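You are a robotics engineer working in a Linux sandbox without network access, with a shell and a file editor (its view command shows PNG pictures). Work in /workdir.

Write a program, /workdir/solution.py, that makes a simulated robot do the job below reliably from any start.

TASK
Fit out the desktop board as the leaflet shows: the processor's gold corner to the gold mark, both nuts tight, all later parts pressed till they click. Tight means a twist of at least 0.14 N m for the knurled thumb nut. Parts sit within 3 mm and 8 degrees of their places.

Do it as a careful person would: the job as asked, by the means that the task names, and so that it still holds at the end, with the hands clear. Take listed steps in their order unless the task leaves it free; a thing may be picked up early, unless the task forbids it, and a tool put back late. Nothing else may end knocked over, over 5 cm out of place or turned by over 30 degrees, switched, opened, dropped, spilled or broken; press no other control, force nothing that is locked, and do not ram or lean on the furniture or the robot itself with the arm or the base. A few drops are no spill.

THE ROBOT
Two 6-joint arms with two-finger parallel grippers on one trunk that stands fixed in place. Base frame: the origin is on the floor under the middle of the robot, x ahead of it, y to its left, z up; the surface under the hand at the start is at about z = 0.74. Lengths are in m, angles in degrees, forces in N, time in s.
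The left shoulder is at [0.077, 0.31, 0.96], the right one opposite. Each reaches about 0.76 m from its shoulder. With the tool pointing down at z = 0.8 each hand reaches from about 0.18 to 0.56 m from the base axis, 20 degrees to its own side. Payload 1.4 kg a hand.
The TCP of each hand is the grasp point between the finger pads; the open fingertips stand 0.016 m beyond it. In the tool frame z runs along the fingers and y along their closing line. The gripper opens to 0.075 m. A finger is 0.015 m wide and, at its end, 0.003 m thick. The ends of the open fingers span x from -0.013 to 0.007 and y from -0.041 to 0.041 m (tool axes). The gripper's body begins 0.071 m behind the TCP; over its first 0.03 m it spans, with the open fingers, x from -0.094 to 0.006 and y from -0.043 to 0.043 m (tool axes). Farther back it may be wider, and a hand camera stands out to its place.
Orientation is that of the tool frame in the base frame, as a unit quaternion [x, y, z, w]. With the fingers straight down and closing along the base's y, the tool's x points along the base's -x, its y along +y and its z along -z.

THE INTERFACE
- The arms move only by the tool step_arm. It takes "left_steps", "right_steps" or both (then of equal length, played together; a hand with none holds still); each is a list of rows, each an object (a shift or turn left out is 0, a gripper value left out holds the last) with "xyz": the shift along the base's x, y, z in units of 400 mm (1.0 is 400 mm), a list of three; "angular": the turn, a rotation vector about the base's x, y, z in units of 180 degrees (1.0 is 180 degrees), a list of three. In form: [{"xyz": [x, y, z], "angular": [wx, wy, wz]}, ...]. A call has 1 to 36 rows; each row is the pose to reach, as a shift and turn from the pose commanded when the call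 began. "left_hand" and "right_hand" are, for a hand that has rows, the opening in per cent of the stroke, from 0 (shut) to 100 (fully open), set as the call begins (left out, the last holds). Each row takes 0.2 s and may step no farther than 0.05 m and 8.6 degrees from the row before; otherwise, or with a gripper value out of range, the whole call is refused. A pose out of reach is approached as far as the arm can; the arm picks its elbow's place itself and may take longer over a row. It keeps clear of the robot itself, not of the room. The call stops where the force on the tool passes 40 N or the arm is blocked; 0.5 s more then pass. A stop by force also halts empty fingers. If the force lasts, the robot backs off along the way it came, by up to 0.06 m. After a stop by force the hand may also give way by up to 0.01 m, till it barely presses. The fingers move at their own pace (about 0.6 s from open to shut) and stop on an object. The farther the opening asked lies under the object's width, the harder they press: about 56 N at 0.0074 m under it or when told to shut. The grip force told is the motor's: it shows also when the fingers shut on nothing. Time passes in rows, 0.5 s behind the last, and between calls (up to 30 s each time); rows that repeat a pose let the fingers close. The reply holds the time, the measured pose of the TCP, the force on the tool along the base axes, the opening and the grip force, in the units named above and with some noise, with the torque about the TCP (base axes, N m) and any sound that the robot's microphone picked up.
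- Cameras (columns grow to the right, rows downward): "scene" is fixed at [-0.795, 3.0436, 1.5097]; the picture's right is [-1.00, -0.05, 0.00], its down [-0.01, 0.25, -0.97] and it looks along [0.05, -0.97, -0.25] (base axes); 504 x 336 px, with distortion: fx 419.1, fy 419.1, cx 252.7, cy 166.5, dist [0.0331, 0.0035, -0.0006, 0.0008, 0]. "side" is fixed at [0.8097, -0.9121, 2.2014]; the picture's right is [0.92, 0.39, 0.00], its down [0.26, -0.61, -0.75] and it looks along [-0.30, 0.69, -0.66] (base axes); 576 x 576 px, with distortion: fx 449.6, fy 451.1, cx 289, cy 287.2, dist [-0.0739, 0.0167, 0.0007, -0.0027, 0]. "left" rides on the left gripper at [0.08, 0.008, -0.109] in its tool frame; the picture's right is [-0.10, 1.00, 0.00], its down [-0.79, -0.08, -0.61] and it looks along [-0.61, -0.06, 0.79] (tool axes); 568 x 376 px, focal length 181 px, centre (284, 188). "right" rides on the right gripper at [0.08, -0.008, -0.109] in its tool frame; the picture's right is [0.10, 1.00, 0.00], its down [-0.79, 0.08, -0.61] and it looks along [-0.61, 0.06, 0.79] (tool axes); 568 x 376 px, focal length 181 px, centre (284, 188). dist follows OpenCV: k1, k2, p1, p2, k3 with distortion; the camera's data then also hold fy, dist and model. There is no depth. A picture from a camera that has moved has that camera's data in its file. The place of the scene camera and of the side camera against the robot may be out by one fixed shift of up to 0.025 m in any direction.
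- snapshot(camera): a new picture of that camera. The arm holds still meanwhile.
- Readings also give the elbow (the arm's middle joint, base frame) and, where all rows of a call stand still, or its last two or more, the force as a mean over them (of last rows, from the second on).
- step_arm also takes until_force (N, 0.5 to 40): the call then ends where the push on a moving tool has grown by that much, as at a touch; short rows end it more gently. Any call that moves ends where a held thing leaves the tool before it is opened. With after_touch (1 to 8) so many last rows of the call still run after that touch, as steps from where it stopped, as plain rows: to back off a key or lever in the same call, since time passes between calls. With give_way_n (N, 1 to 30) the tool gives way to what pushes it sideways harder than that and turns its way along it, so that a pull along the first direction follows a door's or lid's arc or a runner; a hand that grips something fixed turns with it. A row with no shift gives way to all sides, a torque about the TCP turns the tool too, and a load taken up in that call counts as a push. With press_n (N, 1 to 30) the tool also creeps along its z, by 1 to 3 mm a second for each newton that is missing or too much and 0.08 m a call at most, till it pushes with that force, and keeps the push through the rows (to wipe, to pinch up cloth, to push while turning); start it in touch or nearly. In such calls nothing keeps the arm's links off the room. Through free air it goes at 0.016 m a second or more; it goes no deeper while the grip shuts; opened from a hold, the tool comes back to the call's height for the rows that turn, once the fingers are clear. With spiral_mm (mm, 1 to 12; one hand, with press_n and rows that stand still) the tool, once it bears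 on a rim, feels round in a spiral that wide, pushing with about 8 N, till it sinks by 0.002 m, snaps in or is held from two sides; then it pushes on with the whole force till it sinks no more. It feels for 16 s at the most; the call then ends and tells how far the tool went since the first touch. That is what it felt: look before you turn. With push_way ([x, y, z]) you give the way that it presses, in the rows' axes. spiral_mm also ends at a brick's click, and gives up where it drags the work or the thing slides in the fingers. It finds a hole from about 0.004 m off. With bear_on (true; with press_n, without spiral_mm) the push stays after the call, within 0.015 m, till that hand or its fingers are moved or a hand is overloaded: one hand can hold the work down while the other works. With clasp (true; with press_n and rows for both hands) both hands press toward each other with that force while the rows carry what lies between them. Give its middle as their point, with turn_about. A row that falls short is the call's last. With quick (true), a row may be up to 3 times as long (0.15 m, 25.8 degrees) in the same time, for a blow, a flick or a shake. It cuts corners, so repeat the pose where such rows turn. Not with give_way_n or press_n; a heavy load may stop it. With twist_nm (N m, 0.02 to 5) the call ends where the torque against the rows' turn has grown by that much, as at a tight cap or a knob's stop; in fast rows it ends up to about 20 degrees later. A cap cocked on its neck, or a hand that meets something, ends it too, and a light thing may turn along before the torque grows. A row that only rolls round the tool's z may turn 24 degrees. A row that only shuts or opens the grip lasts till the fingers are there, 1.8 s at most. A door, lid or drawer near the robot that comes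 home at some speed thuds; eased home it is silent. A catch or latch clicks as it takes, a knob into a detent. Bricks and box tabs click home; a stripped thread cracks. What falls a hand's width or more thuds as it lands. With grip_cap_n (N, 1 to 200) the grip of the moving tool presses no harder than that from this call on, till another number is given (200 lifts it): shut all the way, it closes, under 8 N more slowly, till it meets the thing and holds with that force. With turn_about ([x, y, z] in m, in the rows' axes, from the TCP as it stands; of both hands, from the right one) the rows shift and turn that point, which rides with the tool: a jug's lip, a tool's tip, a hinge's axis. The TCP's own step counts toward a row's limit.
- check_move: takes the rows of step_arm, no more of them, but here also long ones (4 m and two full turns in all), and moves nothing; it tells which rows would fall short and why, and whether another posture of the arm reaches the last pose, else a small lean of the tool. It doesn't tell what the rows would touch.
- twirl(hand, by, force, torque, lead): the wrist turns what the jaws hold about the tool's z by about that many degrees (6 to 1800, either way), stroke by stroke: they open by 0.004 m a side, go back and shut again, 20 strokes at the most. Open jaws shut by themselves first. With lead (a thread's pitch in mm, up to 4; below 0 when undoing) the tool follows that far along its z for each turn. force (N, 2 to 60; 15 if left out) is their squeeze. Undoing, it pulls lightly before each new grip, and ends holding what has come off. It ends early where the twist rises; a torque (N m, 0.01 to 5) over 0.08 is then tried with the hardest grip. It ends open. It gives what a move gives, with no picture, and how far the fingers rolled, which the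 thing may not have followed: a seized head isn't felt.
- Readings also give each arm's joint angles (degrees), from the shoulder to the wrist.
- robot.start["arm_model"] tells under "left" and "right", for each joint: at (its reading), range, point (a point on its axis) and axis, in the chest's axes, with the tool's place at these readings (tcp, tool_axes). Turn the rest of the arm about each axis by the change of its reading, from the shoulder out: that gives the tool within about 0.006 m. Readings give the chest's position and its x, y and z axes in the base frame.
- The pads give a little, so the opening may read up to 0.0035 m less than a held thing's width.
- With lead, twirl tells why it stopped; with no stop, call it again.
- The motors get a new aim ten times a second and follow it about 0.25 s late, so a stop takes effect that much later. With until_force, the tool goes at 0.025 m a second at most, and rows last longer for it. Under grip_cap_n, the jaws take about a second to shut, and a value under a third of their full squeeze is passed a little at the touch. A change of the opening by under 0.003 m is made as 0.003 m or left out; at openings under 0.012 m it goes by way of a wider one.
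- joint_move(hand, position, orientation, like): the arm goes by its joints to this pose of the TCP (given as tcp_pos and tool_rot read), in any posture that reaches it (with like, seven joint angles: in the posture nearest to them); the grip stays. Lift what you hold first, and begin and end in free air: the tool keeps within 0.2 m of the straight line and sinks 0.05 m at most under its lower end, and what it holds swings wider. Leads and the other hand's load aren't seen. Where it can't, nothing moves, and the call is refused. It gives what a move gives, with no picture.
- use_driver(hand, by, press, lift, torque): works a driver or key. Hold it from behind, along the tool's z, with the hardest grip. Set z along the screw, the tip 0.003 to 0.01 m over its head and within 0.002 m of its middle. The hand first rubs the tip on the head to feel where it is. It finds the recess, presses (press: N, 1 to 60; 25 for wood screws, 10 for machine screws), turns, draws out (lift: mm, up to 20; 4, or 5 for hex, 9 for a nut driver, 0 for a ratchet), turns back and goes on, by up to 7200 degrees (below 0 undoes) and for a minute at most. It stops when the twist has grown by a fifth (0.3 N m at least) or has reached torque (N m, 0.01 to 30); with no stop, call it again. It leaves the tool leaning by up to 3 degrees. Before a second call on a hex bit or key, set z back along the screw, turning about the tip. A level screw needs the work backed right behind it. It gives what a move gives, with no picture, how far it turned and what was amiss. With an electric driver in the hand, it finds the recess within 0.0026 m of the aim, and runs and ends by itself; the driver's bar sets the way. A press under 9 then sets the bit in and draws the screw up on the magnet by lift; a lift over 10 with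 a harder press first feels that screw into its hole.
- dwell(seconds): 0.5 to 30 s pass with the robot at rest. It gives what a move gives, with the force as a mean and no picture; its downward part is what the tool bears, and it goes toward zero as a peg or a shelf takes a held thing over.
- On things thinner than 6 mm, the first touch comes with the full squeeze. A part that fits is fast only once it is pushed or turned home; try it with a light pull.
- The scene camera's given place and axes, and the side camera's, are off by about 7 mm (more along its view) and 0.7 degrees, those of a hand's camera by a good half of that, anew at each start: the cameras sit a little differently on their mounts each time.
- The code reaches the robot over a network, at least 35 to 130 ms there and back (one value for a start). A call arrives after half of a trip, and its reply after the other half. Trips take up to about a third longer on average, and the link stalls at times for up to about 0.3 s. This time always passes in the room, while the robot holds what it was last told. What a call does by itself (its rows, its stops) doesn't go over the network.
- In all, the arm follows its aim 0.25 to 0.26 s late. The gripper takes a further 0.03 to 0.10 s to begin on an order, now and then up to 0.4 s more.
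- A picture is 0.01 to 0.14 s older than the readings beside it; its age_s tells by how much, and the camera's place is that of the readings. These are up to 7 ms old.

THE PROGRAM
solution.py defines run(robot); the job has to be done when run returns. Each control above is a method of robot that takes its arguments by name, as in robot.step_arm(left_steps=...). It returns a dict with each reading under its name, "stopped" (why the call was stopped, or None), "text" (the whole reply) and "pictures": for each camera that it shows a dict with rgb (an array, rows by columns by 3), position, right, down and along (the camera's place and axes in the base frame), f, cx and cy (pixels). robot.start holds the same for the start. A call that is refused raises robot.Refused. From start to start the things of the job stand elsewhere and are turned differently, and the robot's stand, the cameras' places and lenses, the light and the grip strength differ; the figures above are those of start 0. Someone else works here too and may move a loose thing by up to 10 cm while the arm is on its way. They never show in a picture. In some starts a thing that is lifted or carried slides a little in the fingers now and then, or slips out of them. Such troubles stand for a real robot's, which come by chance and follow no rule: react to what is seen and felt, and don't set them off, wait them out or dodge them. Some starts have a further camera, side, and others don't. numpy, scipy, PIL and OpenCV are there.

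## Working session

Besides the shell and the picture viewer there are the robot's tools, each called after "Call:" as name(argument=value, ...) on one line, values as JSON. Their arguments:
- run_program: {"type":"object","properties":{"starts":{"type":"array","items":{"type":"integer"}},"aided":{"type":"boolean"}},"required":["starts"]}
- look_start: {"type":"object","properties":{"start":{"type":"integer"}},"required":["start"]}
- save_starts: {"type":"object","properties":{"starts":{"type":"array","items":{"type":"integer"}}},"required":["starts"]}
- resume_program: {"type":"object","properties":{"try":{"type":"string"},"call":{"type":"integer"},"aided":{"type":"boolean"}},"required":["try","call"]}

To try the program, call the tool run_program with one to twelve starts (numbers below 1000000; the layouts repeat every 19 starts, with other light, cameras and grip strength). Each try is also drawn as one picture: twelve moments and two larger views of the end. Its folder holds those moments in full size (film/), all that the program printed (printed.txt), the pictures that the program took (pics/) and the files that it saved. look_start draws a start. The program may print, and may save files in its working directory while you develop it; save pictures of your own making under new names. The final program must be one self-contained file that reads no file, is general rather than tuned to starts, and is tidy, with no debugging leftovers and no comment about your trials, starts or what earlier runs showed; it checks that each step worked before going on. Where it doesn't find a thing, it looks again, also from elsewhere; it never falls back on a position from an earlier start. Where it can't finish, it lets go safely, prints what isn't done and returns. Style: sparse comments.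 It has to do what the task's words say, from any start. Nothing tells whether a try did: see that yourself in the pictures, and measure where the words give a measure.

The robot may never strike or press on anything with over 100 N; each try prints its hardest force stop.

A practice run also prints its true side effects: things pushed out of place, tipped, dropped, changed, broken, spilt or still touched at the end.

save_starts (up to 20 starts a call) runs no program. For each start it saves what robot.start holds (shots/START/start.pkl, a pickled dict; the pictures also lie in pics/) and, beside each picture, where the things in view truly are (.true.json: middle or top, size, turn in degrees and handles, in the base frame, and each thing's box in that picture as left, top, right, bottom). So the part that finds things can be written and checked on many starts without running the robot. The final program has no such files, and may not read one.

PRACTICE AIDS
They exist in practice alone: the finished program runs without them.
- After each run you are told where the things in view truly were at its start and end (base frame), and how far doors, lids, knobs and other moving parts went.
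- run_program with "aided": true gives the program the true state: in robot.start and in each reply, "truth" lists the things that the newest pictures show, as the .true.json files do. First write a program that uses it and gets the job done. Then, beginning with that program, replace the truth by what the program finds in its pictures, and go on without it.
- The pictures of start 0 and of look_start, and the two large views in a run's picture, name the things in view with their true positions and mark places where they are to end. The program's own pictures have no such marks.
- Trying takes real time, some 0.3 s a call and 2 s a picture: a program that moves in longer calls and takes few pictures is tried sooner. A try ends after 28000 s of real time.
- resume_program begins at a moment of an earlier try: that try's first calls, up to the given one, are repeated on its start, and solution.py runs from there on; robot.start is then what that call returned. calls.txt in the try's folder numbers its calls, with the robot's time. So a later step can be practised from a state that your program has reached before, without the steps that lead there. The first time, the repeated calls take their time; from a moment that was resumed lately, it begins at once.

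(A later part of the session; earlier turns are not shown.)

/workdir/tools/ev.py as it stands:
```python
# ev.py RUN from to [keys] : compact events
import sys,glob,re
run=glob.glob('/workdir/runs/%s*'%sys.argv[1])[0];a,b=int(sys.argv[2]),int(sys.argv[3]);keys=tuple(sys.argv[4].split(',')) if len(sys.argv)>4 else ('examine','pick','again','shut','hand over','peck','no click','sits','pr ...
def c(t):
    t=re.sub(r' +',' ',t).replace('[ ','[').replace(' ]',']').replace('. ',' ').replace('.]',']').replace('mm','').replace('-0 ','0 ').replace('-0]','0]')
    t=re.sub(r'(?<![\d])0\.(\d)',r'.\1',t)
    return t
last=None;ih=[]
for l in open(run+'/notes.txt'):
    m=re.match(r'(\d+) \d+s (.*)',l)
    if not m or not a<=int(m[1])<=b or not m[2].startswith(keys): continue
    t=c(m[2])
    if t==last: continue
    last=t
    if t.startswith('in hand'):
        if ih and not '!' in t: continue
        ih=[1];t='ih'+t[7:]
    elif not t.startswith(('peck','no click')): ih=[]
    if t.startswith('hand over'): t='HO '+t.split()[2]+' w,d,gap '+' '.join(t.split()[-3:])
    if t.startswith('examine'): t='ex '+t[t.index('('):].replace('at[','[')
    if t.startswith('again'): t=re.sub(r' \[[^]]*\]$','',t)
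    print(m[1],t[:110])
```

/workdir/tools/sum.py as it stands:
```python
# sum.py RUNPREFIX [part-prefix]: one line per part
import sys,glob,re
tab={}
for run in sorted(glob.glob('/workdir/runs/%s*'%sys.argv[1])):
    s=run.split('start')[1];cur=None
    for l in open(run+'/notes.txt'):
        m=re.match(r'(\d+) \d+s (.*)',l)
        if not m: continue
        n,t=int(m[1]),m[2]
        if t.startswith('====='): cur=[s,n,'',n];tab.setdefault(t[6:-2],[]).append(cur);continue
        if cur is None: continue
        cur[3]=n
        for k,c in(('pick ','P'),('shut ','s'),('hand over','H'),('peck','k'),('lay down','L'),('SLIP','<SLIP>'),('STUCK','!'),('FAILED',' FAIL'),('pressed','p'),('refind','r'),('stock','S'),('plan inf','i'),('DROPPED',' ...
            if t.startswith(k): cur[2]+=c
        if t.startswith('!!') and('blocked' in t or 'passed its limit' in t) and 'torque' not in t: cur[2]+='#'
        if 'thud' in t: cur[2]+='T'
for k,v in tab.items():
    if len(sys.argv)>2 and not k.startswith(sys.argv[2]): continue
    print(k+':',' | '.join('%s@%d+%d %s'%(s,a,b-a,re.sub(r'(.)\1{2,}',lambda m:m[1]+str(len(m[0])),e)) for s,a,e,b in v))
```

```bash
cd /workdir; python3 tools/sum.py 052 2>&1 | cut -c1-900
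```

```text
processor: 171@45+28 Psk | 172@47+34 Psk | 173@52+25 Psk | 175@47+40 Ps<SLIP>rPsk | 177@49+21 Psk | 178@46+38 Psk | 181@68+33 Psk | 182@47+288 Psk3#kk#k10 FAILL | 184@53+31 Psk | 187@46+29 Psk | 188@71+32 Psk | 189@46+28 Psk
socket frame: 171@73+29 Psk | 172@81+29 Psk | 173@77+32 Psk | 175@87+30 Psk | 177@70+28 Psk | 178@84+39 Psk | 181@101+27 Psk | 182@335+48 Ps<SLIP>rPsk | 184@84+31 Psk | 187@75+29 Psk | 188@103+38 Psk | 189@74+35 Psk
cooler: 171@102+80 PskLPsk | 172@110+31 Psk | 173@109+63 Ps<SLIP>r3Psk | 175@117+29 Psk | 177@98+29 Psk | 178@123+30 Psk | 181@128+31 Psk | 182@383+35 Psk | 184@115+48 Ps<SLIP>rPsk | 187@104+28 Psk | 188@141+28 Psk | 189@109+48 iDrPsk
thumb nut: 171@182+104 Psk | 171@286+440 iDriDr4S3iDr4S3iDr4S3rrSSiDriD#riDriDriDr3iDriDriDriDriDriDriDriDriD FAIL | 172@141+126 Psk | 172@267+113 PrPsk | 172@380+15  | 173@172+104 Psk | 173@276+103 Psk | 173@379+15  | 175@146+106 Psk | 175@252+105 Psk | 175@357+15  | 177@127+106 Psk | 177@233+113 Psk | 177@346+15  | 178@153+172 Psk | 178@325+132 Psk | 178@457+15  | 181@159+104 Psk | 181@263+273 r4S4rrS3iDriDrPsk | 181@536+15  | 182@418+127 Psk | 182@545+148 Psk | 182@693+27  | 184@163+85 Psk | 184@248+116 Psk | 184@364+15  | 187@132+99 Psk | 187@231+141 Psk | 187@372+15  | 188@169+121 r3Psk | 188@290+107 Psk | 188@397+15  | 189@157+132 Psk | 189@289+103 Psk | 189@392+15 
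fan: 171@726+34 Psk | 172@395+39 iDrPs | 173@394+45 iDrPsk | 175@372+39 Psk | 177@361+30 Psk | 178@472+65 PDrPsk | 181@551+31 Psk | 182@720+39 iDrPsk | 184@379+34 Psk | 187@387+24 Psk | 188@412+28 Psk | 189@407+36 Psk
square heat sink: 171@760+76 PsLPsk##np | 172@434+73 PsLPsk##np | 173@439+55 Psk##np | 175@411+29 Psk# | 177@391+61 PsHsHsk | 178@537+50 Psk# | 181@582+55 PsLPsk | 182@759+35 Psk | 184@413+60 PsLPsk##n | 187@411+29 Psk# | 188@440+46 Psk##n | 189@443+78 PsLPsk##n#p
long heat sink: 171@836+46 PsHsk | 171@882+60 PPsHsk | 172@507+58 Psk#np | 172@565+42 PsHsk## | 173@494+42 PsHsk | 173@536+226 PsHsknkknk5nkk | 175@440+42 PsHsk | 175@482+287 PPsrPsHsk3LPsk13 FAILL | 177@452+46 PsHsk | 177@498+184 Psk#nk#nk#n!LPPs | 178@587+44 PsHsk | 178@631+62 PsHsk | 181@637+286 PsHskknkn#pPPsPsPsPsPsPsPs!rPsHs FAILL | 181@923+44 PsHsk | 182@794+50 Psk# | 182@844+123 gr4SSrSSPsHsk | 184@473+75 Ps<SLIP>rPsHsk#nk | 184@548+131 Ps<SLIP>rPPsHsk5 | 187@440+115 Psk#nk#nk#np | 187@555+65 PsHsk#np | 188@486+79 PP#PsHHsHsk | 188@565+100 iDriDrPsHHsHsk | 189@521+287 PsHsLiDriDriDriDriDriDriDriDriDriDriDrP3sHsk3 FAILL | 189@808+89 PPsHsk##nk#
clock cell: 171@942+43 Ps | 172@607+35 Psk | 173@762+30 Psk | 175@769+38 Psk | 177@682+47 Psk# | 178@693+42 PPsk | 181@967+46 Pssk | 182@967+145 PsPsPsPsPsPsPsPs!r4SSi!ri! FAIL | 184@679+72 PPsHsHs | 187@620+39 Ps | 188@665+195 Psk##n!LPPsk#n#3p#3p#3 | 189@897+280 PsPsPsPsPsPsPsPs!r4SSrPPiPPsPsPsPsPsPsPs FAIL
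stick drive: 171@985+50 Psk#p | 172@642+43 Pskp | 173@792+46 Pskp | 175@807+45 Pskp | 177@729+42 Pskp | 178@735+38 Pskp | 181@1013+40 Pskp | 182@1112+164 iPs!LiPsLiPsLiPsLiPsiPsLiPsLiPsLiPsLiPsL!r3i! FAIL | 184@751+43 Pskp | 187@659+280 Psk#4p#4piPsLiPsLiPsLiPsLiPsiPsiPsiPsLiPsiPsiPsiPsLiPsiP FAIL | 188@860+286 Psk!LiPsLiPsLiPsLiPsLiPsLiPsiPsLiPsL!r4S3rrSSiPsLiPsLiPs FAILL | 189@1177+41 Pskp
drive heat sink: 171@1035+58 Psk##np | 172@685+47 Psk## | 173@838+33 Psk | 175@852+34 Psk | 177@771+41 Psk | 178@773+31 Psk | 181@1053+48 Psk#nk | 182@1276+56 Pskp | 184@794+30 Psk# | 187@939+287 Psk6#k#k4##k5 FAILL | 188@1146+29 Psk | 189@1218+37 Psk#
memory stick: 171@1093+30 Psk | 171@1123+36 Psk# | 172@732+21 Ps | 172@753+29 Psk | 173@871+122 Psk#n#6p##pPsk | 173@993+29 Psk | 175@886+29 Psk | 175@915+36 Ps | 177@812+28 Psk | 177@840+32 Psk | 178@804+34 Psk | 178@838+32 Psk | 181@1101+41 Psk | 181@1142+40 Psk | 182@1332+66 Psk##nk | 182@1398+37 Psk# | 184@824+51 Psk#nk | 184@875+47 Pskk | 187@1226+56 Psk#nk | 187@1282+34 Psk | 188@1175+31 Ps | 188@1206+38 Psk | 189@1255+28 Psk | 189@1283+39 Psk
security module: 171@1159+67 PsHsHsk# | 172@782+189 PsHsHskk##n!LPsPsPsHsHsk | 173@1022+103 PsHsk##nk##n#p | 175@951+62 PsHsHsk | 177@872+43 PsHsk | 178@870+48 PsHsk | 181@1182+97 PsHsk3# | 182@1435+152 PsHsLiDrPsHsHsHsHsk## | 184@922+171 PsHHsLiDrPsHsHsHsHsHHsk | 187@1316+51 PsHsk | 188@1244+59 PsHsk | 189@1322+280 iPsLiPsLiPsLiPsLiPsLiPsLiPsLiPsLiPsLiPsLiPsLiPsL!r4S4rg FAIL
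buzzer: 171@1226+61 PsLPsk# | 172@971+70 PsLPsk | 173@1125+51 PsLPsk | 175@1013+58 PsLPsk | 177@915+51 PsLPsk | 178@918+89 PsLPsk##nk | 181@1279+117 Pskk##nk##n | 182@1587+52 PsLPs | 184@1093+66 Psk##np | 187@1367+233 PsLPsk##nk##nk##nk##n#4p#4pPsk# | 188@1303+100 PskLPsk# | 189@1602+73 PsLPsLPsLPsk
start button: 171@1287+55 PsHsHsk | 172@1041+164 PsHsLDrPsHsHsk##nk##np | 173@1176+73 PPsHsHsHsk | 175@1071+68 PsHsk##n#p | 177@966+49 PsPsHsk | 178@1007+52 PsHsk# | 181@1396+55 rPsHsk# | 182@1639+140 PsPsHs!LPsHsk##nk##np | 184@1159+51 PsHsk | 187@1600+287 iP#iPiPiP#iPsiPiPiP!r4S3rrSPsHsLPsHsHs FAILL | 188@1403+109 iDrPPsHsHskk | 189@1675+287 PsHsk17 FAILL
wireless module: 171@1342+47 PsHsk# | 172@1205+38 PsHs | 173@1249+45 PsHs | 175@1139+38 PsHs | 177@1015+34 PsHs | 178@1059+59 PsHHsHsHs | 181@1451+43 PsHs | 182@1779+60 PsHsHsHs | 184@1210+217 PsHsk3!LPsPsHs | 187@1887+44 PsHs | 188@1512+51 PsHskk | 189@1962+43 PsHs
network card: 171@1389+64 PsHsk#p | 172@1243+54 PsHsk#p | 173@1294+58 PsHsk# | 175@1177+126 PsHsk4 | 177@1049+49 PsHsk# | 178@1118+90 PPsHskk | 181@1494+53 PsHsk | 182@1839+58 PsHsk#p | 184@1427+56 PsHsk#p | 187@1931+55 PsHsk#p | 188@1563+57 PsHskp | 189@2005+56 PsHsk#p
video card: 171@1453+152 PsHs!LPsHsHsk#p | 172@1297+68 PsHsHsk#p | 173@1352+122 PsHs<SLIP>rPsHHsk##p | 175@1303+61 PsHsk#p | 177@1098+196 PsHs<SLIP>riDr3iDr4SSiDriDriDr3iDri!i! FAIL | 178@1208+148 PPsk5p | 181@1547+83 PsHskp | 182@1897+65 PsHsk#p | 184@1483+287 PsHsHsHsk5r4iDr4iPsiPiPsPsHsHsHs FAILL | 187@1986+85 PsHsHsk#p | 188@1620+145 drPPsHsHHsk#p | 189@2061+71 PsHsHsk#p
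```

```bash
cd /workdir && K=pick,shut,peck,no,pressed,sits,STUCK,next,lay,hand,in,watch; python3 tools/ev.py 052_start175 510 680 $K 2>&1 | cut -c1-170 | head -70
```

```text
512 shut 23.0 [24] 50
514 ih .62/.76/1.0 [.5 .1 .2 .2 -.2 -.4]
514 next [inf] 3.81 True False
516 ih .59/.75/1.0 [.5 -.1 -.2 0 .3 -.2]
516 HO left w,d,gap 14.0 22.0 [6.6]
520 shut 13.3 [14] 50
524 ih .70/.71/.9 [-.2 .5 0 .1 .5 -.1]
524 next [.34] .34 False False
525 watch None
526 ih .46/.75/.9 [-.5 .1 .3 .2 .3 -.2]
528 ih .50/.79/.9! [-3.1 -.2 -.3 1.6 2.6 -.3]
533 ih .53/.80/.9! [7.3 .5 -3 -1.6 2.7 -.3]
533 peck 1.8 [-.6 -8.2 3.8 -3.6 1.1 1.2] 3.0 E(-1 3 0 t4/3)
538 ih .64/.81/1.0! [1.3 .4 -1.5 -1.6 .7 -.5]
547 peck 4.8 [-.2 -.3 4.1 -.3 .1 .3] 2.3 E(-1 2 1 t0/6)
563 peck 7.6 [2.4 1.4 7 -.1 -.6 .6] 4.6 E(-1 2 2 t1/7)
567 next [7.71] 4.36 False True
570 lay down at[527 -294 740] z[0 0 1] y[.39 -.92 0] at[526 -294 743] z[.01 -.01 1] y[.38 -.92 -.01]
575 pick long heat sink right at[528 -302 764] z[-.03 .07 -1] y[-.93 -.38 0] 14.0 30.0 21.2
579 shut 13.1 [14] 50
581 ih .64/.75/.9 [.2 .1 .3 .1 -.2 -.1]
581 next [7.6] 7.6 False False
582 watch None
583 ih .64/.90/.9! [2.9 .3 -1.1 -.6 9.2 -.9]
588 peck 6.7 [.5 2.3 5.7 1.3 .2 .2] 6.4 E(0 1 3 t1/8)
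595 peck 6.1 [.2 -1.2 5 0 -.4 .1] 6.8 E(0 1 2 t0/7)
602 peck 8.1 [3.3 2.1 7.8 -1.1 -.7 .4] 8.4 E(0 1 3 t1/6)
609 peck 6.1 [-.1 2 5.3 -.2 -.4 .3] 6.2 E(-1 0 2 t0/7)
622 peck 8.8 [3 -.9 8.2 -.2 -.4 .1] 8.6 E(-1 1 2 t0/7)
629 peck 8.9 [2.8 4.1 8.3 .4 -.7 0] 8.8 E(-1 0 2 t1/7)
642 peck 6.1 [.2 0 5 -.4 -.4 .2] 6.0 E(0 0 2 t1/7)
650 peck 8.9 [4.7 1 8 0 -.5 -.2] 8.4 E(0 0 2 t0/7)
654 next [1.42] 1.42 False False
655 watch at[371 116 828] z[.32 -.48 -.82] y[-.21 .81 -.55]
658 ih .53/.74/.9 [.2 -.2 -.7 -.3 -.2 .5]
669 peck 4.8 [-.4 2.7 4 .2 .3 .7] 6.1 E(-1 2 1 t0/7)
```

```bash
cd /workdir && K=pick,shut,peck,no,pressed,sits,STUCK,next,lay,hand; for a in "052_start173 536 762" "052_start177 498 682" "052_start181 637 800" "052_start187 440 555"; do echo "== $a"; python3 tools/ev.py $a $K 2>&1 | cut -c1-150 | head -28; done; grep -n "def err" -A14 src/z_dev.py
```

```text
== 052_start173 536 762
540 pick long heat sink left at[283 270 759] z[.01 -.1 -.99] y[-1 -.03 0] 24.0 40.0 14.6
548 shut 23.0 [24] 57
550 next [inf] 4.07 True False
552 HO left w,d,gap 56.0 20.0 [4.9]
556 shut 55.4 [56] 57
560 next [2.06] 2.06 False False
584 peck 1.8 [.4 -.8 3.6 .2 -.4 -.3] 6.0 E(-1 -1 2 t0/5)
593 no click None [.8 -.1 2.3 -.3 -.8 -.4] 6.0 E(0 0 2 t1/4)
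600 next [.48] .48 False False
615 peck 3.7 [2.3 3.4 5.1 .4 -.2 .4] 2.2 E(-2 -1 1 t0/5)
627 peck 2.4 [-1.3 -.6 4 .2 1 .2] 6.0 E(-3 -1 3 t1/6)
636 no click None [-.4 -.4 2.6 .1 .5 .1] 6.0 E(-2 -1 2 t1/5)
653 peck 3.6 [1.9 2.2 4.9 .9 1 .3] 3.7 E(-2 -1 2 t1/5)
662 peck 2.9 [-.8 1.5 4.7 .9 -.9 .2] 3.7 E(-2 -1 2 t1/3)
677 peck 3.3 [3 -1.2 4.4 .4 -.3 .8] 6.0 E(-2 -1 2 t1/5)
692 peck 3.3 [2 2.4 4.6 .8 .3 -.2] 2.2 E(-2 -1 2 t1/5)
704 peck 2.2 [-.9 -.5 3.7 .6 -.9 0] 6.0 E(-2 -1 2 t1/4)
713 no click None [-.5 .1 2.8 .4 -.8 -.4] 6.0 E(-3 0 2 t1/4)
723 next [.49] .49 False False
748 peck 2.9 [-.1 3.2 4.3 .1 1 -.3] 2.2 E(-1 -1 2 t1/4)
758 peck .2 [.5 -1.1 1.9 .9 -1.6 .8] 6.0 E(-2 -2 1 t2/3)
== 052_start177 498 682
502 pick long heat sink left at[291 148 765] z[-.31 .52 -.8] y[.91 .41 -.09] 56.0 65.6 14.1
507 shut 56.1 [56] 57
509 next [2.31] 2.31 False False
528 peck 2.7 [.3 -1.3 3.7 -.3 -.2 -.4] 6.0 E(-1 0 0 t0/2)
537 no click None [2.3 0 3 .1 -2 1.1] 5.6 E(1 0 0 t2/0)
569 next [2.07] 2.07 False False
591 peck 1.2 [.7 1.1 1.5 -.6 -2.2 -1.3] 4.0 E(-2 1 0 t2/2)
600 no click None [.8 .9 1.2 -.3 -2 -.6] 3.6 E(-1 1 0 t2/1)
607 next [2.15] 2.15 False False
628 peck 2.8 [.5 2 3.3 -.2 -.7 -2.2] 3.7 E(-1 0 0 t1/1)
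637 no click None [.2 1.6 2 -.1 -1.1 -.8] 5.0 E(-1 0 0 t1/1)
648 STUCK the long heat sink does not go into its place
652 lay down at[537 237 745] z[0 0 1] y[-.87 -.5 0] at[533 237 745] z[.02 .01 1] y[-.87 -.5 .02]
657 pick long heat sink left at[530 240 766] z[.36 -.55 -.75] y[.84 .54 .01] 56.0 72.0 22.3
663 pick long heat sink left at[525 234 773] z[.48 .21 -.85] y[-.53 .84 -.09] 14.0 30.0 20.1
668 shut 13.2 [14] 58
670 next [65.3] 65.3 False False
== 052_start181 637 800
640 pick long heat sink left at[348 -69 760] z[.04 -.12 -.99] y[.94 .33 0] 24.0 40.0 15.7
645 shut 23.0 [24] 52
647 next [inf] 3.17 True False
649 HO left w,d,gap 56.0 24.0 [10]
662 shut 55.4 [56] 52
666 next [.09] .09 False False
691 peck 4.8 [.6 -.2 4.4 0 -.1 .1] 5.2 E(-5 1 -1 t0/1)
708 next [.09] .09 False False
730 peck 3.1 [-.6 1.4 2.4 -.1 .1 -.2] 6.9 E(-5 0 -1 t0/1)
736 no click None [-.4 1.5 1.8 .1 -.2 -.2] 6.3 E(-5 0 -1 t0/0)
747 next [.09] .09 False False
772 peck 2.8 [-.3 1.7 -1.7 -1.4 .6 -1.3] 6.5 E(-5 1 -5 t2/1)
778 no click None [-.4 2 -1.9 -1.3 0 -.4] 6.5 E(-5 1 -5 t1/0)
782 sits .18/.33/1.0 [0 .7 -.7 1.3 2.8 -1] E(51 1 20 t3/90)
786 sits .62/.55/1.0! [1.2 -2.2 -4.2 -.7 6.2 -2.7] E(53 -1 17 t6/90)
== 052_start187 440 555
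443 pick long heat sink right at[533 -310 761] z[.01 .63 -.78] y[1 .02 .03] 56.0 72.0 14.5
452 shut 55.1 [56] 60
454 next [3.02] 3.02 False False
471 peck -.5 [.5 -.1 2.4 -1.3 -.9 -.5] 2.1 E(0 0 1 t1/1)
480 no click None [.3 0 1.9 -.5 -1.3 .6] 1.7 E(-1 0 0 t1/1)
488 next [2.59] 2.59 False False
512 peck 1.3 [-.2 3 3.2 .1 .4 .4] 4.0 E(-1 0 -1 t0/0)
521 no click None [.4 4 2.8 1.3 -.5 -.6] 3.9 E(-1 0 0 t1/1)
533 peck -.8 [-.2 .3 1.2 .1 -.4 .9] 1.8 E(-1 0 0 t0/1)
542 no click None [0 .3 1.2 .5 -1.3 1] 1.7 E(-1 0 -1 t1/0)
546 sits .54/.62/1.0 [.1 .1 1.2 0 -.3 -.2] E(-1 0 0 t0/0)
555 pressed left at[451 44 795] z[.07 -.05 -1] y[.55 .84 0] True
48:def err(part,T):
49-    th=TRUTH
50-    if not th: return ''
51-    m=apply(T,part.model.middle);th=[t for t in th if NAMES.get(part.kind.name,part.kind.name) in t['name']]
52-    if not th: return 'E?'
53-    t=min(th,key=lambda t:norm(m-t['centre']))
54-    return 'E(%.0f %.0f %.0f t%.0f/%.0f)'%(*(m-t['centre'])*1e3,np.arccos(np.clip(T[2,2],-1,1))/DEG,t['tilt'])
55-def note(*a,view=None,show=()):
56-    if a[0]=='run': return RUNS.append(a[1:]+(NOW[0],))
57-    open('notes.txt','a').write('%d %.0fs '%tuple(NOW)+' '.join(fmt(x) for x in a)+'\n')
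58-    if view is not None: SHOTS.append((NOW[0],a[0],dict(plain(view),hand=None,arm=None,palm=None,backdrop=None,strange=None,blocked=None,pixels=cv2.imencode('.jpg',view.pixels,[1,94,cv2.IMWRITE_JPEG_SAMPLING_FACTOR,cv2.IMWRITE_JPEG_SAMPLING_FACTOR_444])[1]),[([k.name for k in JOB[0].kinds if k.model is m],T) for m,T in show]))
59-JOB=[]
60-def save(job,name='state',logs=True):
61-    lib=job.library;job.library={};sc=job.scene
62-    if sc:
```

```bash
cd /workdir && python3 tools/ev.py 052_start173 556 584 in,watch 2>&1 | cut -c1-150; python3 tools/ev.py 052_start181 660 692 in,watch 2>&1 | cut -c1-150; python3 tools/shots.py 052_start175 4 3 524 526 528 547 658 && cp v/a.png v/b.png; grep -n "def long_sink" -A12 src/c_models.py
```

```text
560 ih .37/.54/1.0 [.7 -1 .8 -.2 -.6 -.7]
561 watch at[357 94 877] z[.28 -.73 -.62] y[.34 .68 -.65]
564 ih .39/.54/.9 [.4 -.9 1.3 .5 .3 -.2]
564 watch at[431 96 914] z[-.02 -.94 -.35] y[.87 -.19 .45]
567 ih .41/.53/1.0 [.3 -1.1 1.3 1.4 -.3 -.1]
567 watch at[551 26 914] z[.07 -.83 -.56] y[.99 .12 -.05]
570 ih .36/.53/1.0 [.8 -1.1 1.2 1.1 .8 -.8]
666 ih .39/.48/1.0! [-4.4 .1 -3.2 -1.1 -7.7 -2.1]
667 watch at[377 108 890] z[.08 -.82 -.57] y[.51 .52 -.68]
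670 ih .37/.70/1.0! [-5.4 -.4 0 3.1 -.8 -.4]
670 watch at[490 109 879] z[.2 -.86 -.47] y[.98 .21 .03]
673 ih .42/.68/1.0! [-5.6 -.1 .2 2.8 -.7 -.8]
676 ih .43/.61/1.0! [-5.2 .3 .3 1.3 -1.1 -.6]
684 ih .41/.61/1.0! [-5 .9 1 -.4 1.3 -2.3]
687 ih .28/.57/.9! [-2.8 -.5 -.7 4.8 5.3 -.4]
691 ih .35/.64/1.0! [-5.5 .4 .9 1.2 -.6 -1]
111:def long_sink_outline():
112-    return [box(14, 56, (0, 9.7), GREY), box(14, 56, (9.7, 24), np.multiply(GREY, 0.7))]
113-
114-
115:def long_sink():
116-    return [box(14, 56, (0, 9.7), GREY)] + [box(14, 1.1, (9.7, 24), GREY, (0, y)) for y in np.linspace(-27.45, 27.45, 14)]
117-
118-
119-def cell():
120-    return [disc((0, 10), 20, 3.2, SILVER, axis=0, sides=20)]
121-
122-
123-def cell_top():
124-    angles = np.radians(np.linspace(-23.6, 203.6, 13))
125-    return [prism(np.c_[10.1 * np.cos(angles), 10 + 10.1 * np.sin(angles)], 0, 3.2, SILVER)]
126-
127-
```

View /workdir/v/b.png

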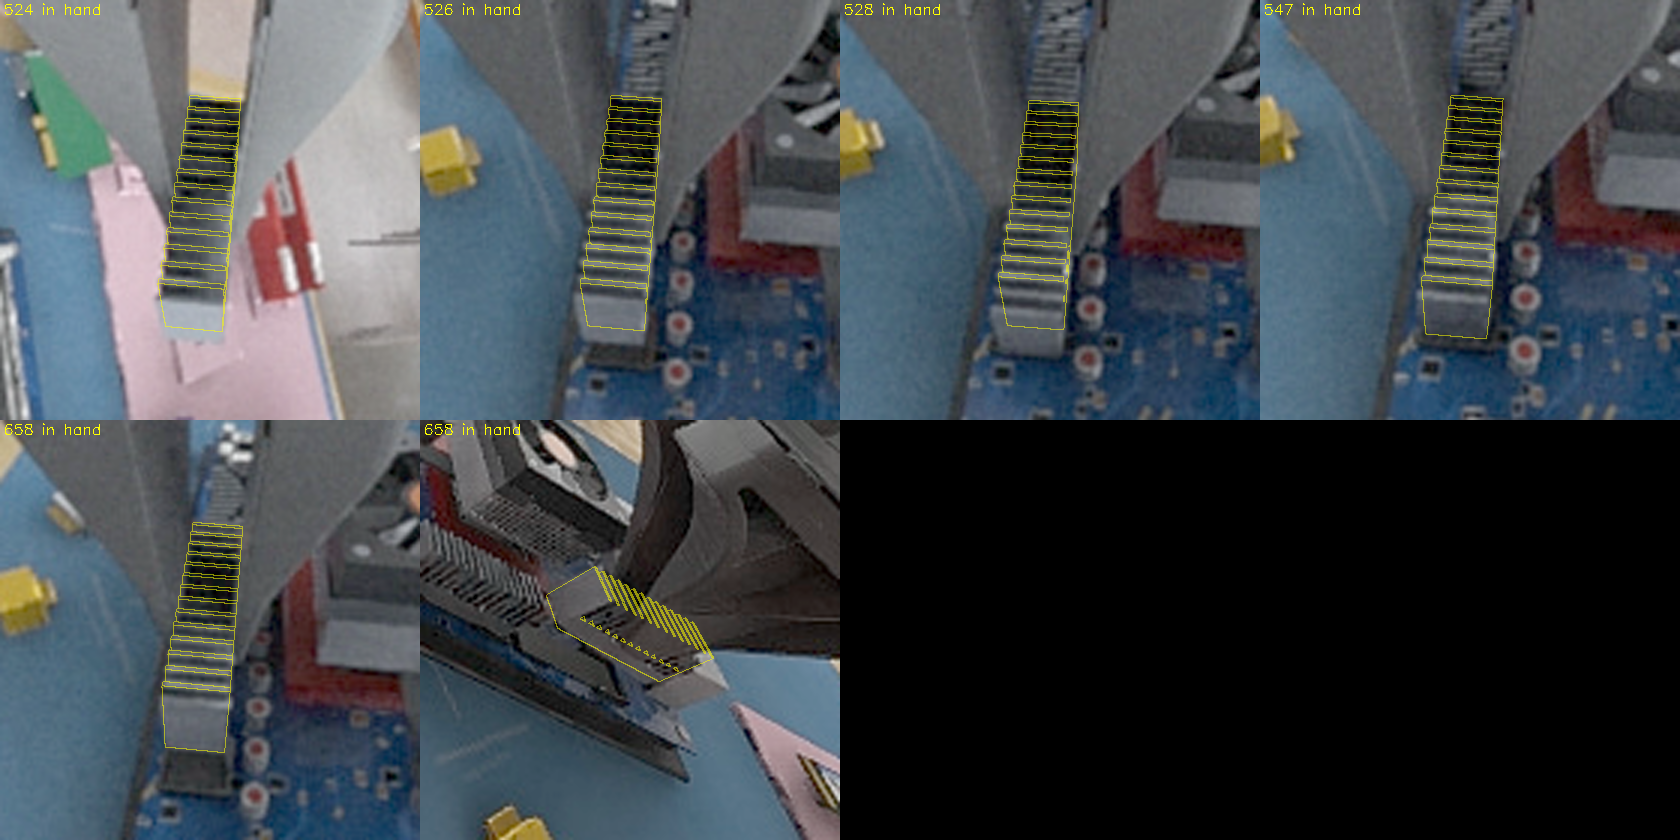

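```bash
cd /workdir && python3 tools/shots.py 052_start173 4 3 550 560 564 570 && cp v/a.png v/b.png && python3 tools/shots.py 052_start181 4 3 647 666 670 673 && python3 -c "
import cv2,numpy as np
a,b=cv2.imread('v/b.png'),cv2.imread('v/a.png');cv2.imwrite('v/b.png',np.vstack([a,b]))"; cat src/d_track.py
```

```text
# ---------------------------------------------------------------- fitting a model to pictures

class View:
    """One picture of a hand camera with the state of its arm."""

    def __init__(self, side, rgb, q, lag, opening):
        self.side, self.pixels, self.q, self.lag, self.opening = side, rgb, q, lag, opening
        self.camera = self.tool = self.doubt = self.board = self.other = self.backdrop = self.strange = None
        self.hand = []
        self.gain = np.ones(3, np.float32)
        self.blocked = np.zeros((HEIGHT, WIDTH), np.uint8)

    def crop(self, frame):
        return self.pixels[frame[1]:frame[3], frame[0]:frame[2]].astype(np.float32) / self.gain


def sample(image, points):
    flat = points.reshape(len(points), -1, 2).astype(np.float32)
    values = cv2.remap(image, flat[..., 0], flat[..., 1], cv2.INTER_LINEAR, borderMode=cv2.BORDER_REPLICATE)
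    return values.reshape(points.shape[:-1] + image.shape[2:])


def surroundings(real, cover, scale=1.0):
    """The picture with the covered pixels filled in from around them."""
    known = cv2.erode((cover < 0.01).astype(np.float32), np.ones((2 * int(scale + 1) + 1,) * 2))
    total, weight = 1e-6 * real.mean((0, 1)), 1e-6
    for sigma, share in ((2.5 * scale, 1), (8 * scale, 0.02)):
        total = total + share * blur(real * known[..., None], sigma)
        weight = weight + share * blur(known, sigma)[..., None]
    return total / weight


def tint(colours, face, zoom, behind, real, usable):
    """Draws the face colours toward those in the picture."""
    rows = face.ravel()
    fine = lambda image: cv2.resize(image, face.shape[::-1], interpolation=cv2.INTER_NEAREST)
    area = np.bincount(rows, fine(usable.astype(np.float32)).ravel(), len(colours))[:, None] / zoom ** 2
    fitted = colours.copy()
    for _ in range(3):
        miss = (real - blur(shrink(fitted[face], zoom) + behind, 0.6)) * usable[..., None]
        sums = np.stack([np.bincount(rows, fine(miss[..., c].copy()).ravel(), len(colours)) for c in range(3)], 1)
        fitted[1:] += ((1.3 * sums / zoom ** 2 + 1.5 * (colours - fitted)) / (area + 3))[1:]
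    return fitted


class Edges:
    """Points on the visible edges of a model, each with its likeliest offsets in the picture."""

    STEP, HALF = 0.5, 6

    def __init__(self, view, model, T, others, reach, scale=1.0, adapt=False):
        self.camera, self.count = view.camera, 0
        frame = window(view.camera, apply(T, model.corners), reach + 6 * scale)
        if min(frame[2] - frame[0], frame[3] - frame[1]) < 8:
            return
        zoom = 3 if (frame[2] - frame[0]) * (frame[3] - frame[1]) < 16000 else 2
        colours, face, near, owner = render([(model, T)] + others, view.camera, frame, zoom)
        real, cover = view.crop(frame), shrink(owner >= 0, zoom)
        behind = (1 - cover)[..., None] * surroundings(real, cover, scale)
        if adapt:
            colours = tint(colours, face, zoom, behind, real, view.blocked[frame[1]:frame[3], frame[0]:frame[2]] == 0)
        expected = blur(shrink(colours[face], zoom) + behind, 0.8 * scale)
        real = blur(real, 0.8 * np.sqrt(scale ** 2 - 0.6))
        kernel = np.ones((2 * zoom + 1,) * 2)
        own, rest = [cv2.dilate(near * mask, kernel)[zoom // 2::zoom, zoom // 2::zoom] for mask in (owner == 0, owner > 0)]
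        usable = (own > 0) & (rest < own * 1.002) & (view.blocked[frame[1]:frame[3], frame[0]:frame[2]] == 0)
        usable[:3], usable[-3:], usable[:, :3], usable[:, -3:] = False, False, False, False
        at, normals = self.strongest(expected, usable, scale, 500)
        self.count = len(at)
        if self.count:
            self.pixels, self.normals, self.scale = at + frame[:2], normals, scale
            depth = 1 / own[at[:, 1].astype(int), at[:, 0].astype(int)]
            self.points = apply(inv(T), view.camera[:3, 3] + rays(view.camera, self.pixels) * depth[:, None])
            self.blur = 0.0003 * FOCAL / depth
            self.match(expected, real, at, reach)

    @staticmethod
    def strongest(image, usable, scale, most):
        gx, gy = [cv2.Scharr(image, cv2.CV_32F, *d) / 32 for d in ((1, 0), (0, 1))]
        xx, yy, xy = (gx * gx).sum(2), (gy * gy).sum(2), (gx * gy).sum(2)
        strength = np.sqrt(xx + yy) * scale / np.sqrt(abs(image.mean(2)) + 20)
        v, u = np.random.default_rng(0).permutation(np.argwhere(usable & (strength > 0.55)))[:12 * most].T
        at = np.c_[u, v].astype(float)
        if not len(at):
            return at, at
        angle = 0.5 * np.arctan2(2 * xy[v, u], xx[v, u] - yy[v, u])
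        normals = np.c_[np.cos(angle), np.sin(angle)]
        keep = np.flatnonzero((strength[v, u] >= sample(strength, at + normals)) &
                              (strength[v, u] >= sample(strength, at - normals)))[:most]
        return at[keep], normals[keep]

    def match(self, expected, real, at, reach):
        step = self.STEP * self.scale
        n = int(np.ceil(reach / step)) + 1
        along = self.normals[:, ::-1] * (1, -1) * self.scale

        def profiles(image, half):
            line = at[:, None] + self.normals[:, None] * (np.arange(-half, half + 1) * step)[:, None]
            return sum(sample(image, line + k * along[:, None]) for k in (-1, 0, 1)) / 3

        weights = np.exp(-0.5 * (np.arange(-self.HALF, self.HALF + 1) / 3.2) ** 2).astype(np.float32)
        weights /= weights.sum()
        want = profiles(expected, self.HALF).transpose(0, 2, 1)
        seen = np.lib.stride_tricks.sliding_window_view(profiles(real, self.HALF + n), len(weights), 1)
        want, seen = want - (want @ weights)[..., None], seen - (seen @ weights)[..., None]
        power = ((want ** 2) @ weights).sum(1)[:, None]
        score = np.einsum('nck,nsck->ns', want * weights, seen) / np.sqrt(
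            power * (((seen ** 2) @ weights).sum(2) + 0.06 * power + 6))
        left, middle, right = score[:, :-2], score[:, 1:-1], score[:, 2:]
        peaks = np.where((middle >= left) & (middle > right), middle, 0)
        offsets = (np.arange(1 - n, n) + 0.5 * (right - left) / np.maximum(2 * middle - left - right, 1e-6)) * step
        best = np.argsort(-peaks, 1)[:, :3]
        self.offsets = np.take_along_axis(offsets, best, 1)
        self.quality = np.clip((np.take_along_axis(peaks, best, 1) - 0.4) / 0.5, 0, 1) ** 2

    def linearise(self, T):
        """Present offsets of the points, and their change with a step of the model."""
        world = apply(T, self.points)
        local = (world - self.camera[:3, 3]) @ self.camera[:3, :3]
        ray = local[:, :2] / local[:, 2:]
        slope = np.c_[self.normals, -(self.normals * ray).sum(1)] * FOCAL / local[:, 2:] @ self.camera[:3, :3].T
        offsets = ((ray * FOCAL + CENTRE - self.pixels) * self.normals).sum(1)
        return offsets, np.c_[slope, np.cross(world - T[:3, 3], slope)]


class Fit:
    """The pose that best fits the edges, its covariance, and the share of edges that agree.

    slack: the share by which a thing's apparent size may deceive about its distance."""

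    def __init__(self, model, prior, covariance, views, others=(), rounds=(1, 1), start=None, slack=0.0):
        self.T, self.covariance = (prior if start is None else start), covariance
        self.information, self.share, self.count = np.zeros((6, 6)), 0.0, 0
        for k, scale in enumerate(rounds):
            reach = scale * (6 if k == 0 or scale > 1 else 3)
            sets = [Edges(v, model, self.T, list(others(v) if callable(others) else others), reach, scale,
                          scale == 1 and (k > 0 or len(rounds) == 1)) for v in views]
            sets = [e for e in sets if e.count]
            if not sets:
                return
            self.solve(sets, prior, block_diag(np.linalg.inv(covariance), np.eye(len(sets))), scale, reach / 2, slack)

    def solve(self, sets, prior, precision, scale, width, slack):
        offsets, quality = np.vstack([e.offsets for e in sets]), np.vstack([e.quality for e in sets])
        sights, depths = [slack * (apply(self.T, e.points.mean(0)) - e.camera[:3, 3]) for e in sets], np.zeros(len(sets))
        least = np.concatenate([e.blur for e in sets])
        for sigma in np.maximum(np.r_[np.geomspace(width, 0.45 * scale, 6), [0.45 * scale] * 2][:, None], least):
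            now, slopes = zip(*[e.linearise(shifted(self.T, depth * sight)) for e, depth, sight in zip(sets, depths, sights)])
            J = np.c_[np.vstack(slopes), block_diag(*[J[:, :3] @ sight[:, None] for J, sight in zip(slopes, sights)])]
            error = offsets - np.concatenate(now)[:, None]
            likely = quality * np.exp(-0.5 * (error / sigma[:, None]) ** 2)
            likely /= likely.sum(1, keepdims=True) + 0.15
            weight = likely.sum(1)
            noise = (2.2 * sigma) ** 2
            information = (J.T * (weight / noise)) @ J
            covariance = np.linalg.inv(information + precision)
            step = covariance @ (J.T @ ((likely * error).sum(1) / noise) + precision @ np.r_[difference(prior, self.T), -depths])
            self.T, depths = moved(self.T, step[:6]), depths + step[6:]
        self.information, self.covariance = information[:6, :6], covariance[:6, :6]
        self.share, self.count = weight.mean() * 1.15, weight.sum()
```

View /workdir/v/b.png

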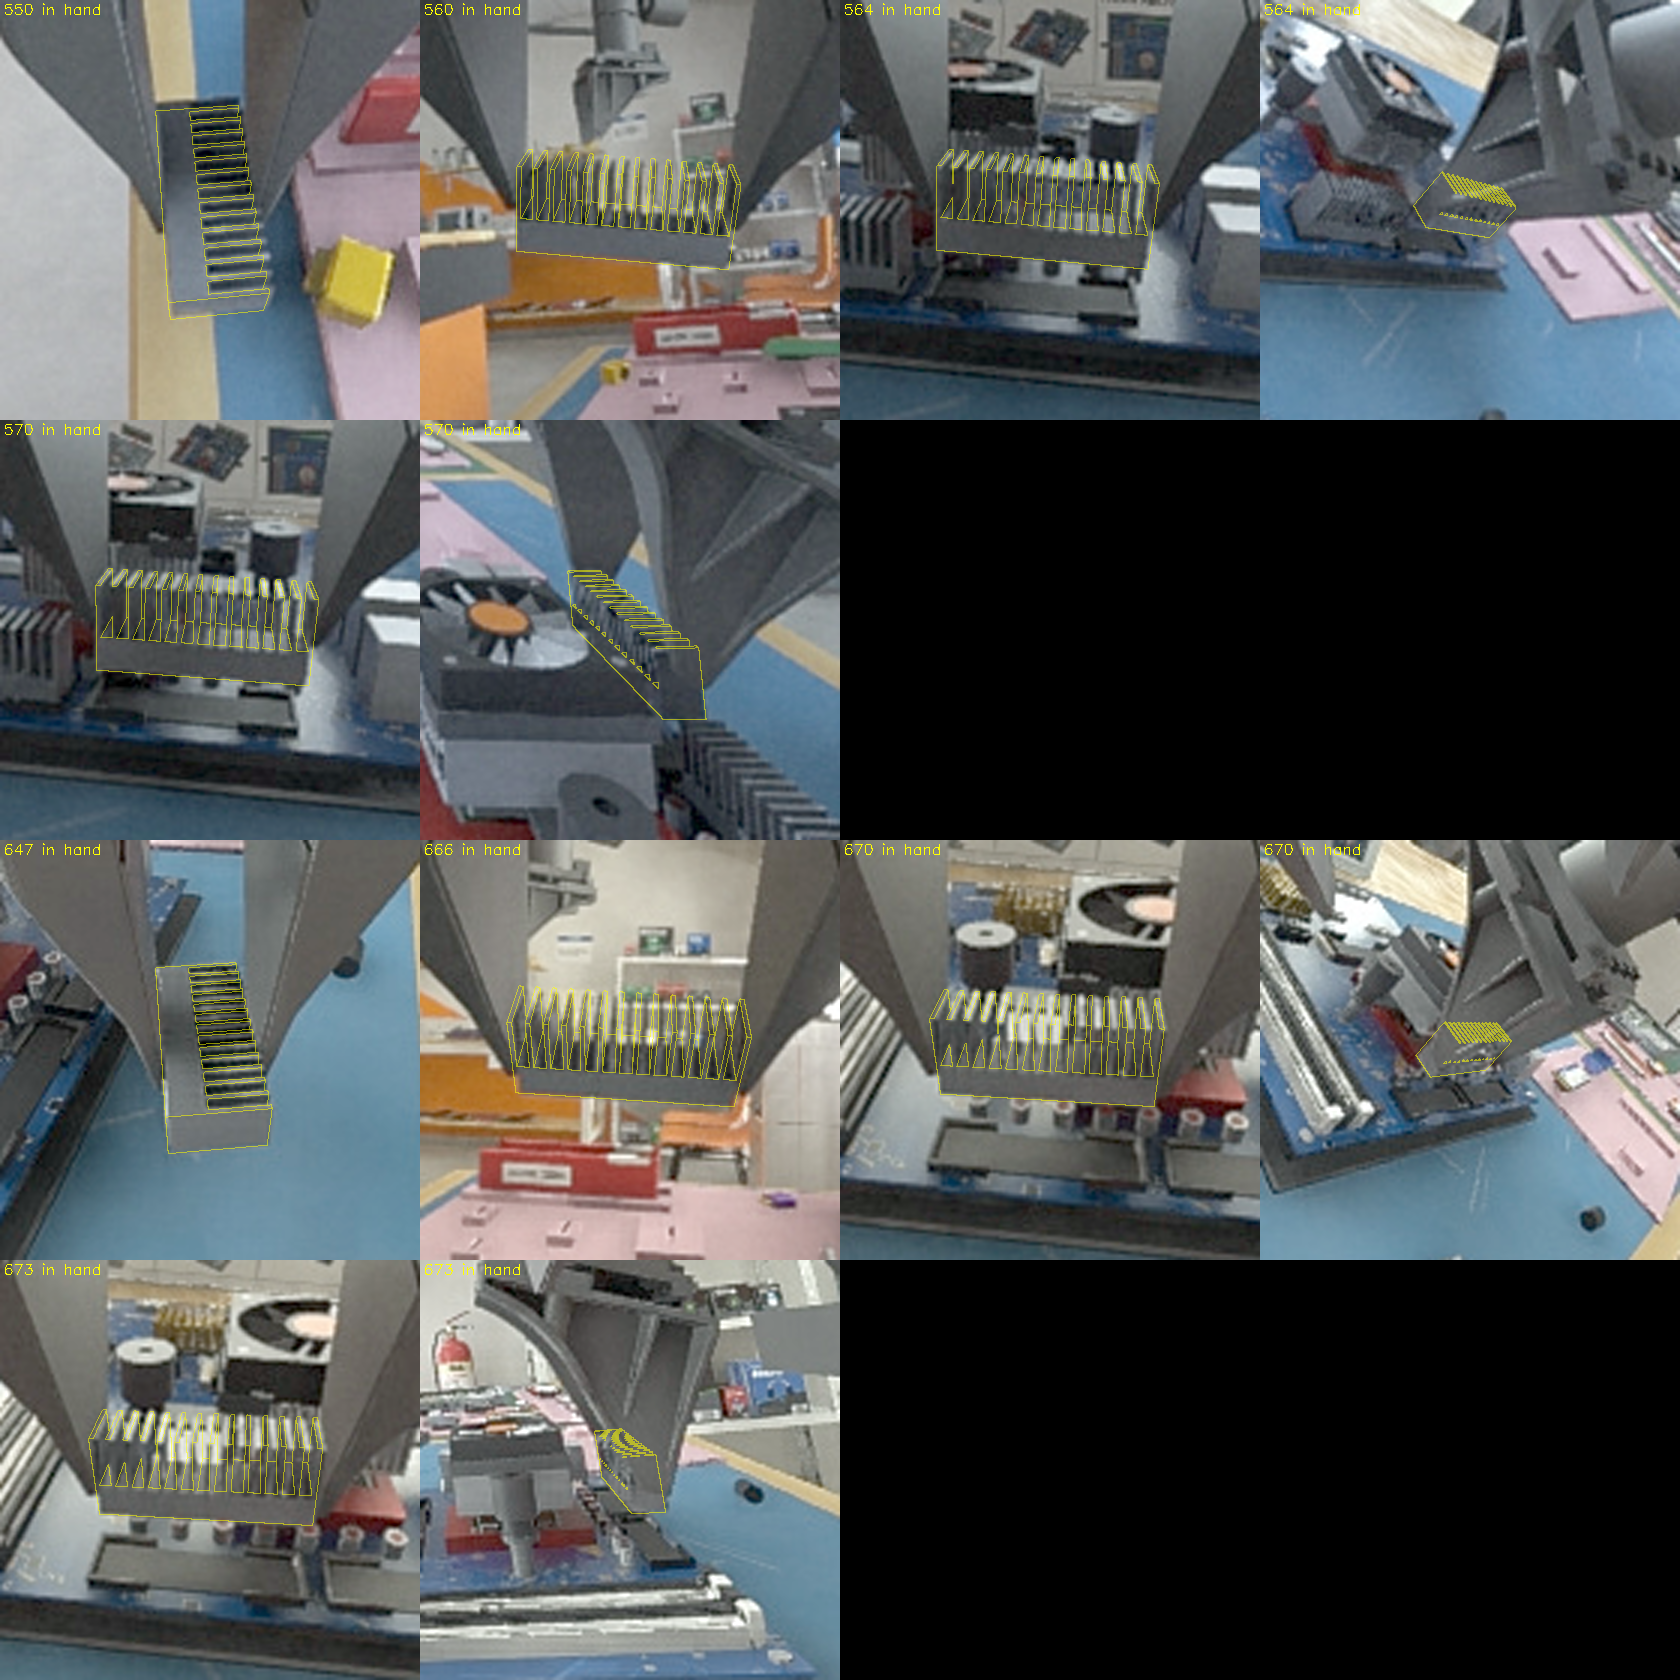

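```bash
cd /workdir && K=pick,shut,peck,no,pressed,sits,STUCK,next,lay,hand,plan,in; for a in "052_start188 860 925" "052_start187 659 760" "052_start182 1112 1150"; do echo "== $a"; python3 tools/ev.py $a $K 2>&1 | cut -c1-150 | head -30; done
```

```text
== 052_start188 860 925
863 plan 6.61 False False
863 pick stick drive right at[482 -389 766] z[0 .26 -.97] y[1 -.01 -.01] 22.0 38.0 10.6
867 shut 21.0 [22] 50
869 ih .93/.86/1.0 [-.4 -.1 -.6 0 .5 -.2]
869 next [6.89] 6.89 False False
873 ih .91/.82/1.0 [.9 -.2 -2.1 -1.1 -.5 -.4]
875 next [6.64] 6.64 False False
880 ih .93/.80/1.0 [1 -.2 -2.4 -.8 -.4 -.3]
882 next [6.7] 6.70 False False
887 ih .83/.78/1.0 [.8 -.2 -1.9 -.8 -.2 -.4]
894 peck 1.7 [-1.5 2.4 4.7 .3 0 0] .1 E(0 1 2 t0/0)
897 STUCK the stick drive does not go into its place
901 lay down at[388 -111 750] z[-.12 .21 .97] y[-.49 .84 -.24] at[384 -113 750] z[-.1 .21 .97] y[-.49 .84 -.24]
906 plan inf False False
906 pick stick drive right at[384 -113 756] z[0 0 -1] y[.89 .45 0] 27.0 43.0 8.0
910 shut 21.3 [27] 51
914 lay down at[388 -111 740] z[0 0 1] y[-.5 .87 0] at[382 -113 739] z[.02 .01 1] y[-.5 .87 0]
919 plan inf False False
919 pick stick drive right at[382 -111 754] z[0 0 -1] y[.89 .46 0] 23.3 39.3 8.0
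== 052_start187 659 760
662 plan 11.85 False False
662 pick stick drive right at[445 -237 766] z[-.01 .5 -.87] y[1 .02 0] 22.0 38.0 9.6
667 shut 21.1 [22] 60
669 ih .97/.84/1.0 [-1.3 -.1 -.4 .1 .2 -.1]
669 next [7.42] 7.42 False False
673 ih .91/.81/1.0 [-1.4 -.1 -.3 .5 .8 .1]
688 peck 1.3 [1.2 -.6 4.7 -.4 -.2 -.1] 4.5 E(-1 0 0 t0/1)
695 sits .99/.89/1.0 [-.2 -3.5 4 -3.4 1.3 .2] E(-1 1 0 t4/5)
723 pressed right at[569 0 775] z[.34 .36 -.87] y[-.32 .91 .25] False
724 sits .88/.98/.5! [2.5 -1.6 2.3 -3.2 3.2 1.3] E(2 3 -2 t5/5)
749 pressed left at[570 12 775] z[.35 -.35 -.87] y[-.18 .88 -.43] False
750 sits .26/.97/.1! [-.9 6.6 .2 .5 1.6 -1.3] E(-2 11 -4 t2/5)
753 sits .88/.94/1.0 [.5 -3 .6 -5.4 -.9 .2] E(0 1 -3 t5/5)
755 plan inf False False
755 pick stick drive right at[574 -10 768] z[-.04 .76 -.64] y[-1 -.06 0] 27.3 35.3 44.0
== 052_start182 1112 1150
1112 plan inf False False
1112 STUCK the clock cell lies out of reach
1114 plan inf False False
1114 pick stick drive right at[523 -287 762] z[.03 .5 -.87] y[-1 .08 .01] 22.0 38.0 14.0
1118 shut 21.1 [22] 52
1120 ih .93/.94/1.0 [.2 .2 -.1 .1 -.5 0]
1120 next [inf] inf False False
1120 STUCK there is no way to get the stick drive to its place
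1123 lay down at[386 91 750] z[-.12 .21 .97] y[-.49 .84 -.24] at[385 88 750] z[-.11 .22 .97] y[-.49 .84 -.24]
1128 plan inf False False
1128 pick stick drive left at[382 92 756] z[0 0 -1] y[.87 .5 0] 22.6 38.6 8.0
1136 shut 21.1 [22.6] 52
1140 lay down at[386 116 740] z[0 0 1] y[-.87 .5 0] at[382 118 740] z[.03 -.01 1] y[-.87 .5 .03]
1145 plan inf False False
1145 pick stick drive left at[382 118 759] z[0 0 -1] y[.46 .89 0] 26.1 42.1 8.0
1150 shut 20.8 [26.1] 52
```

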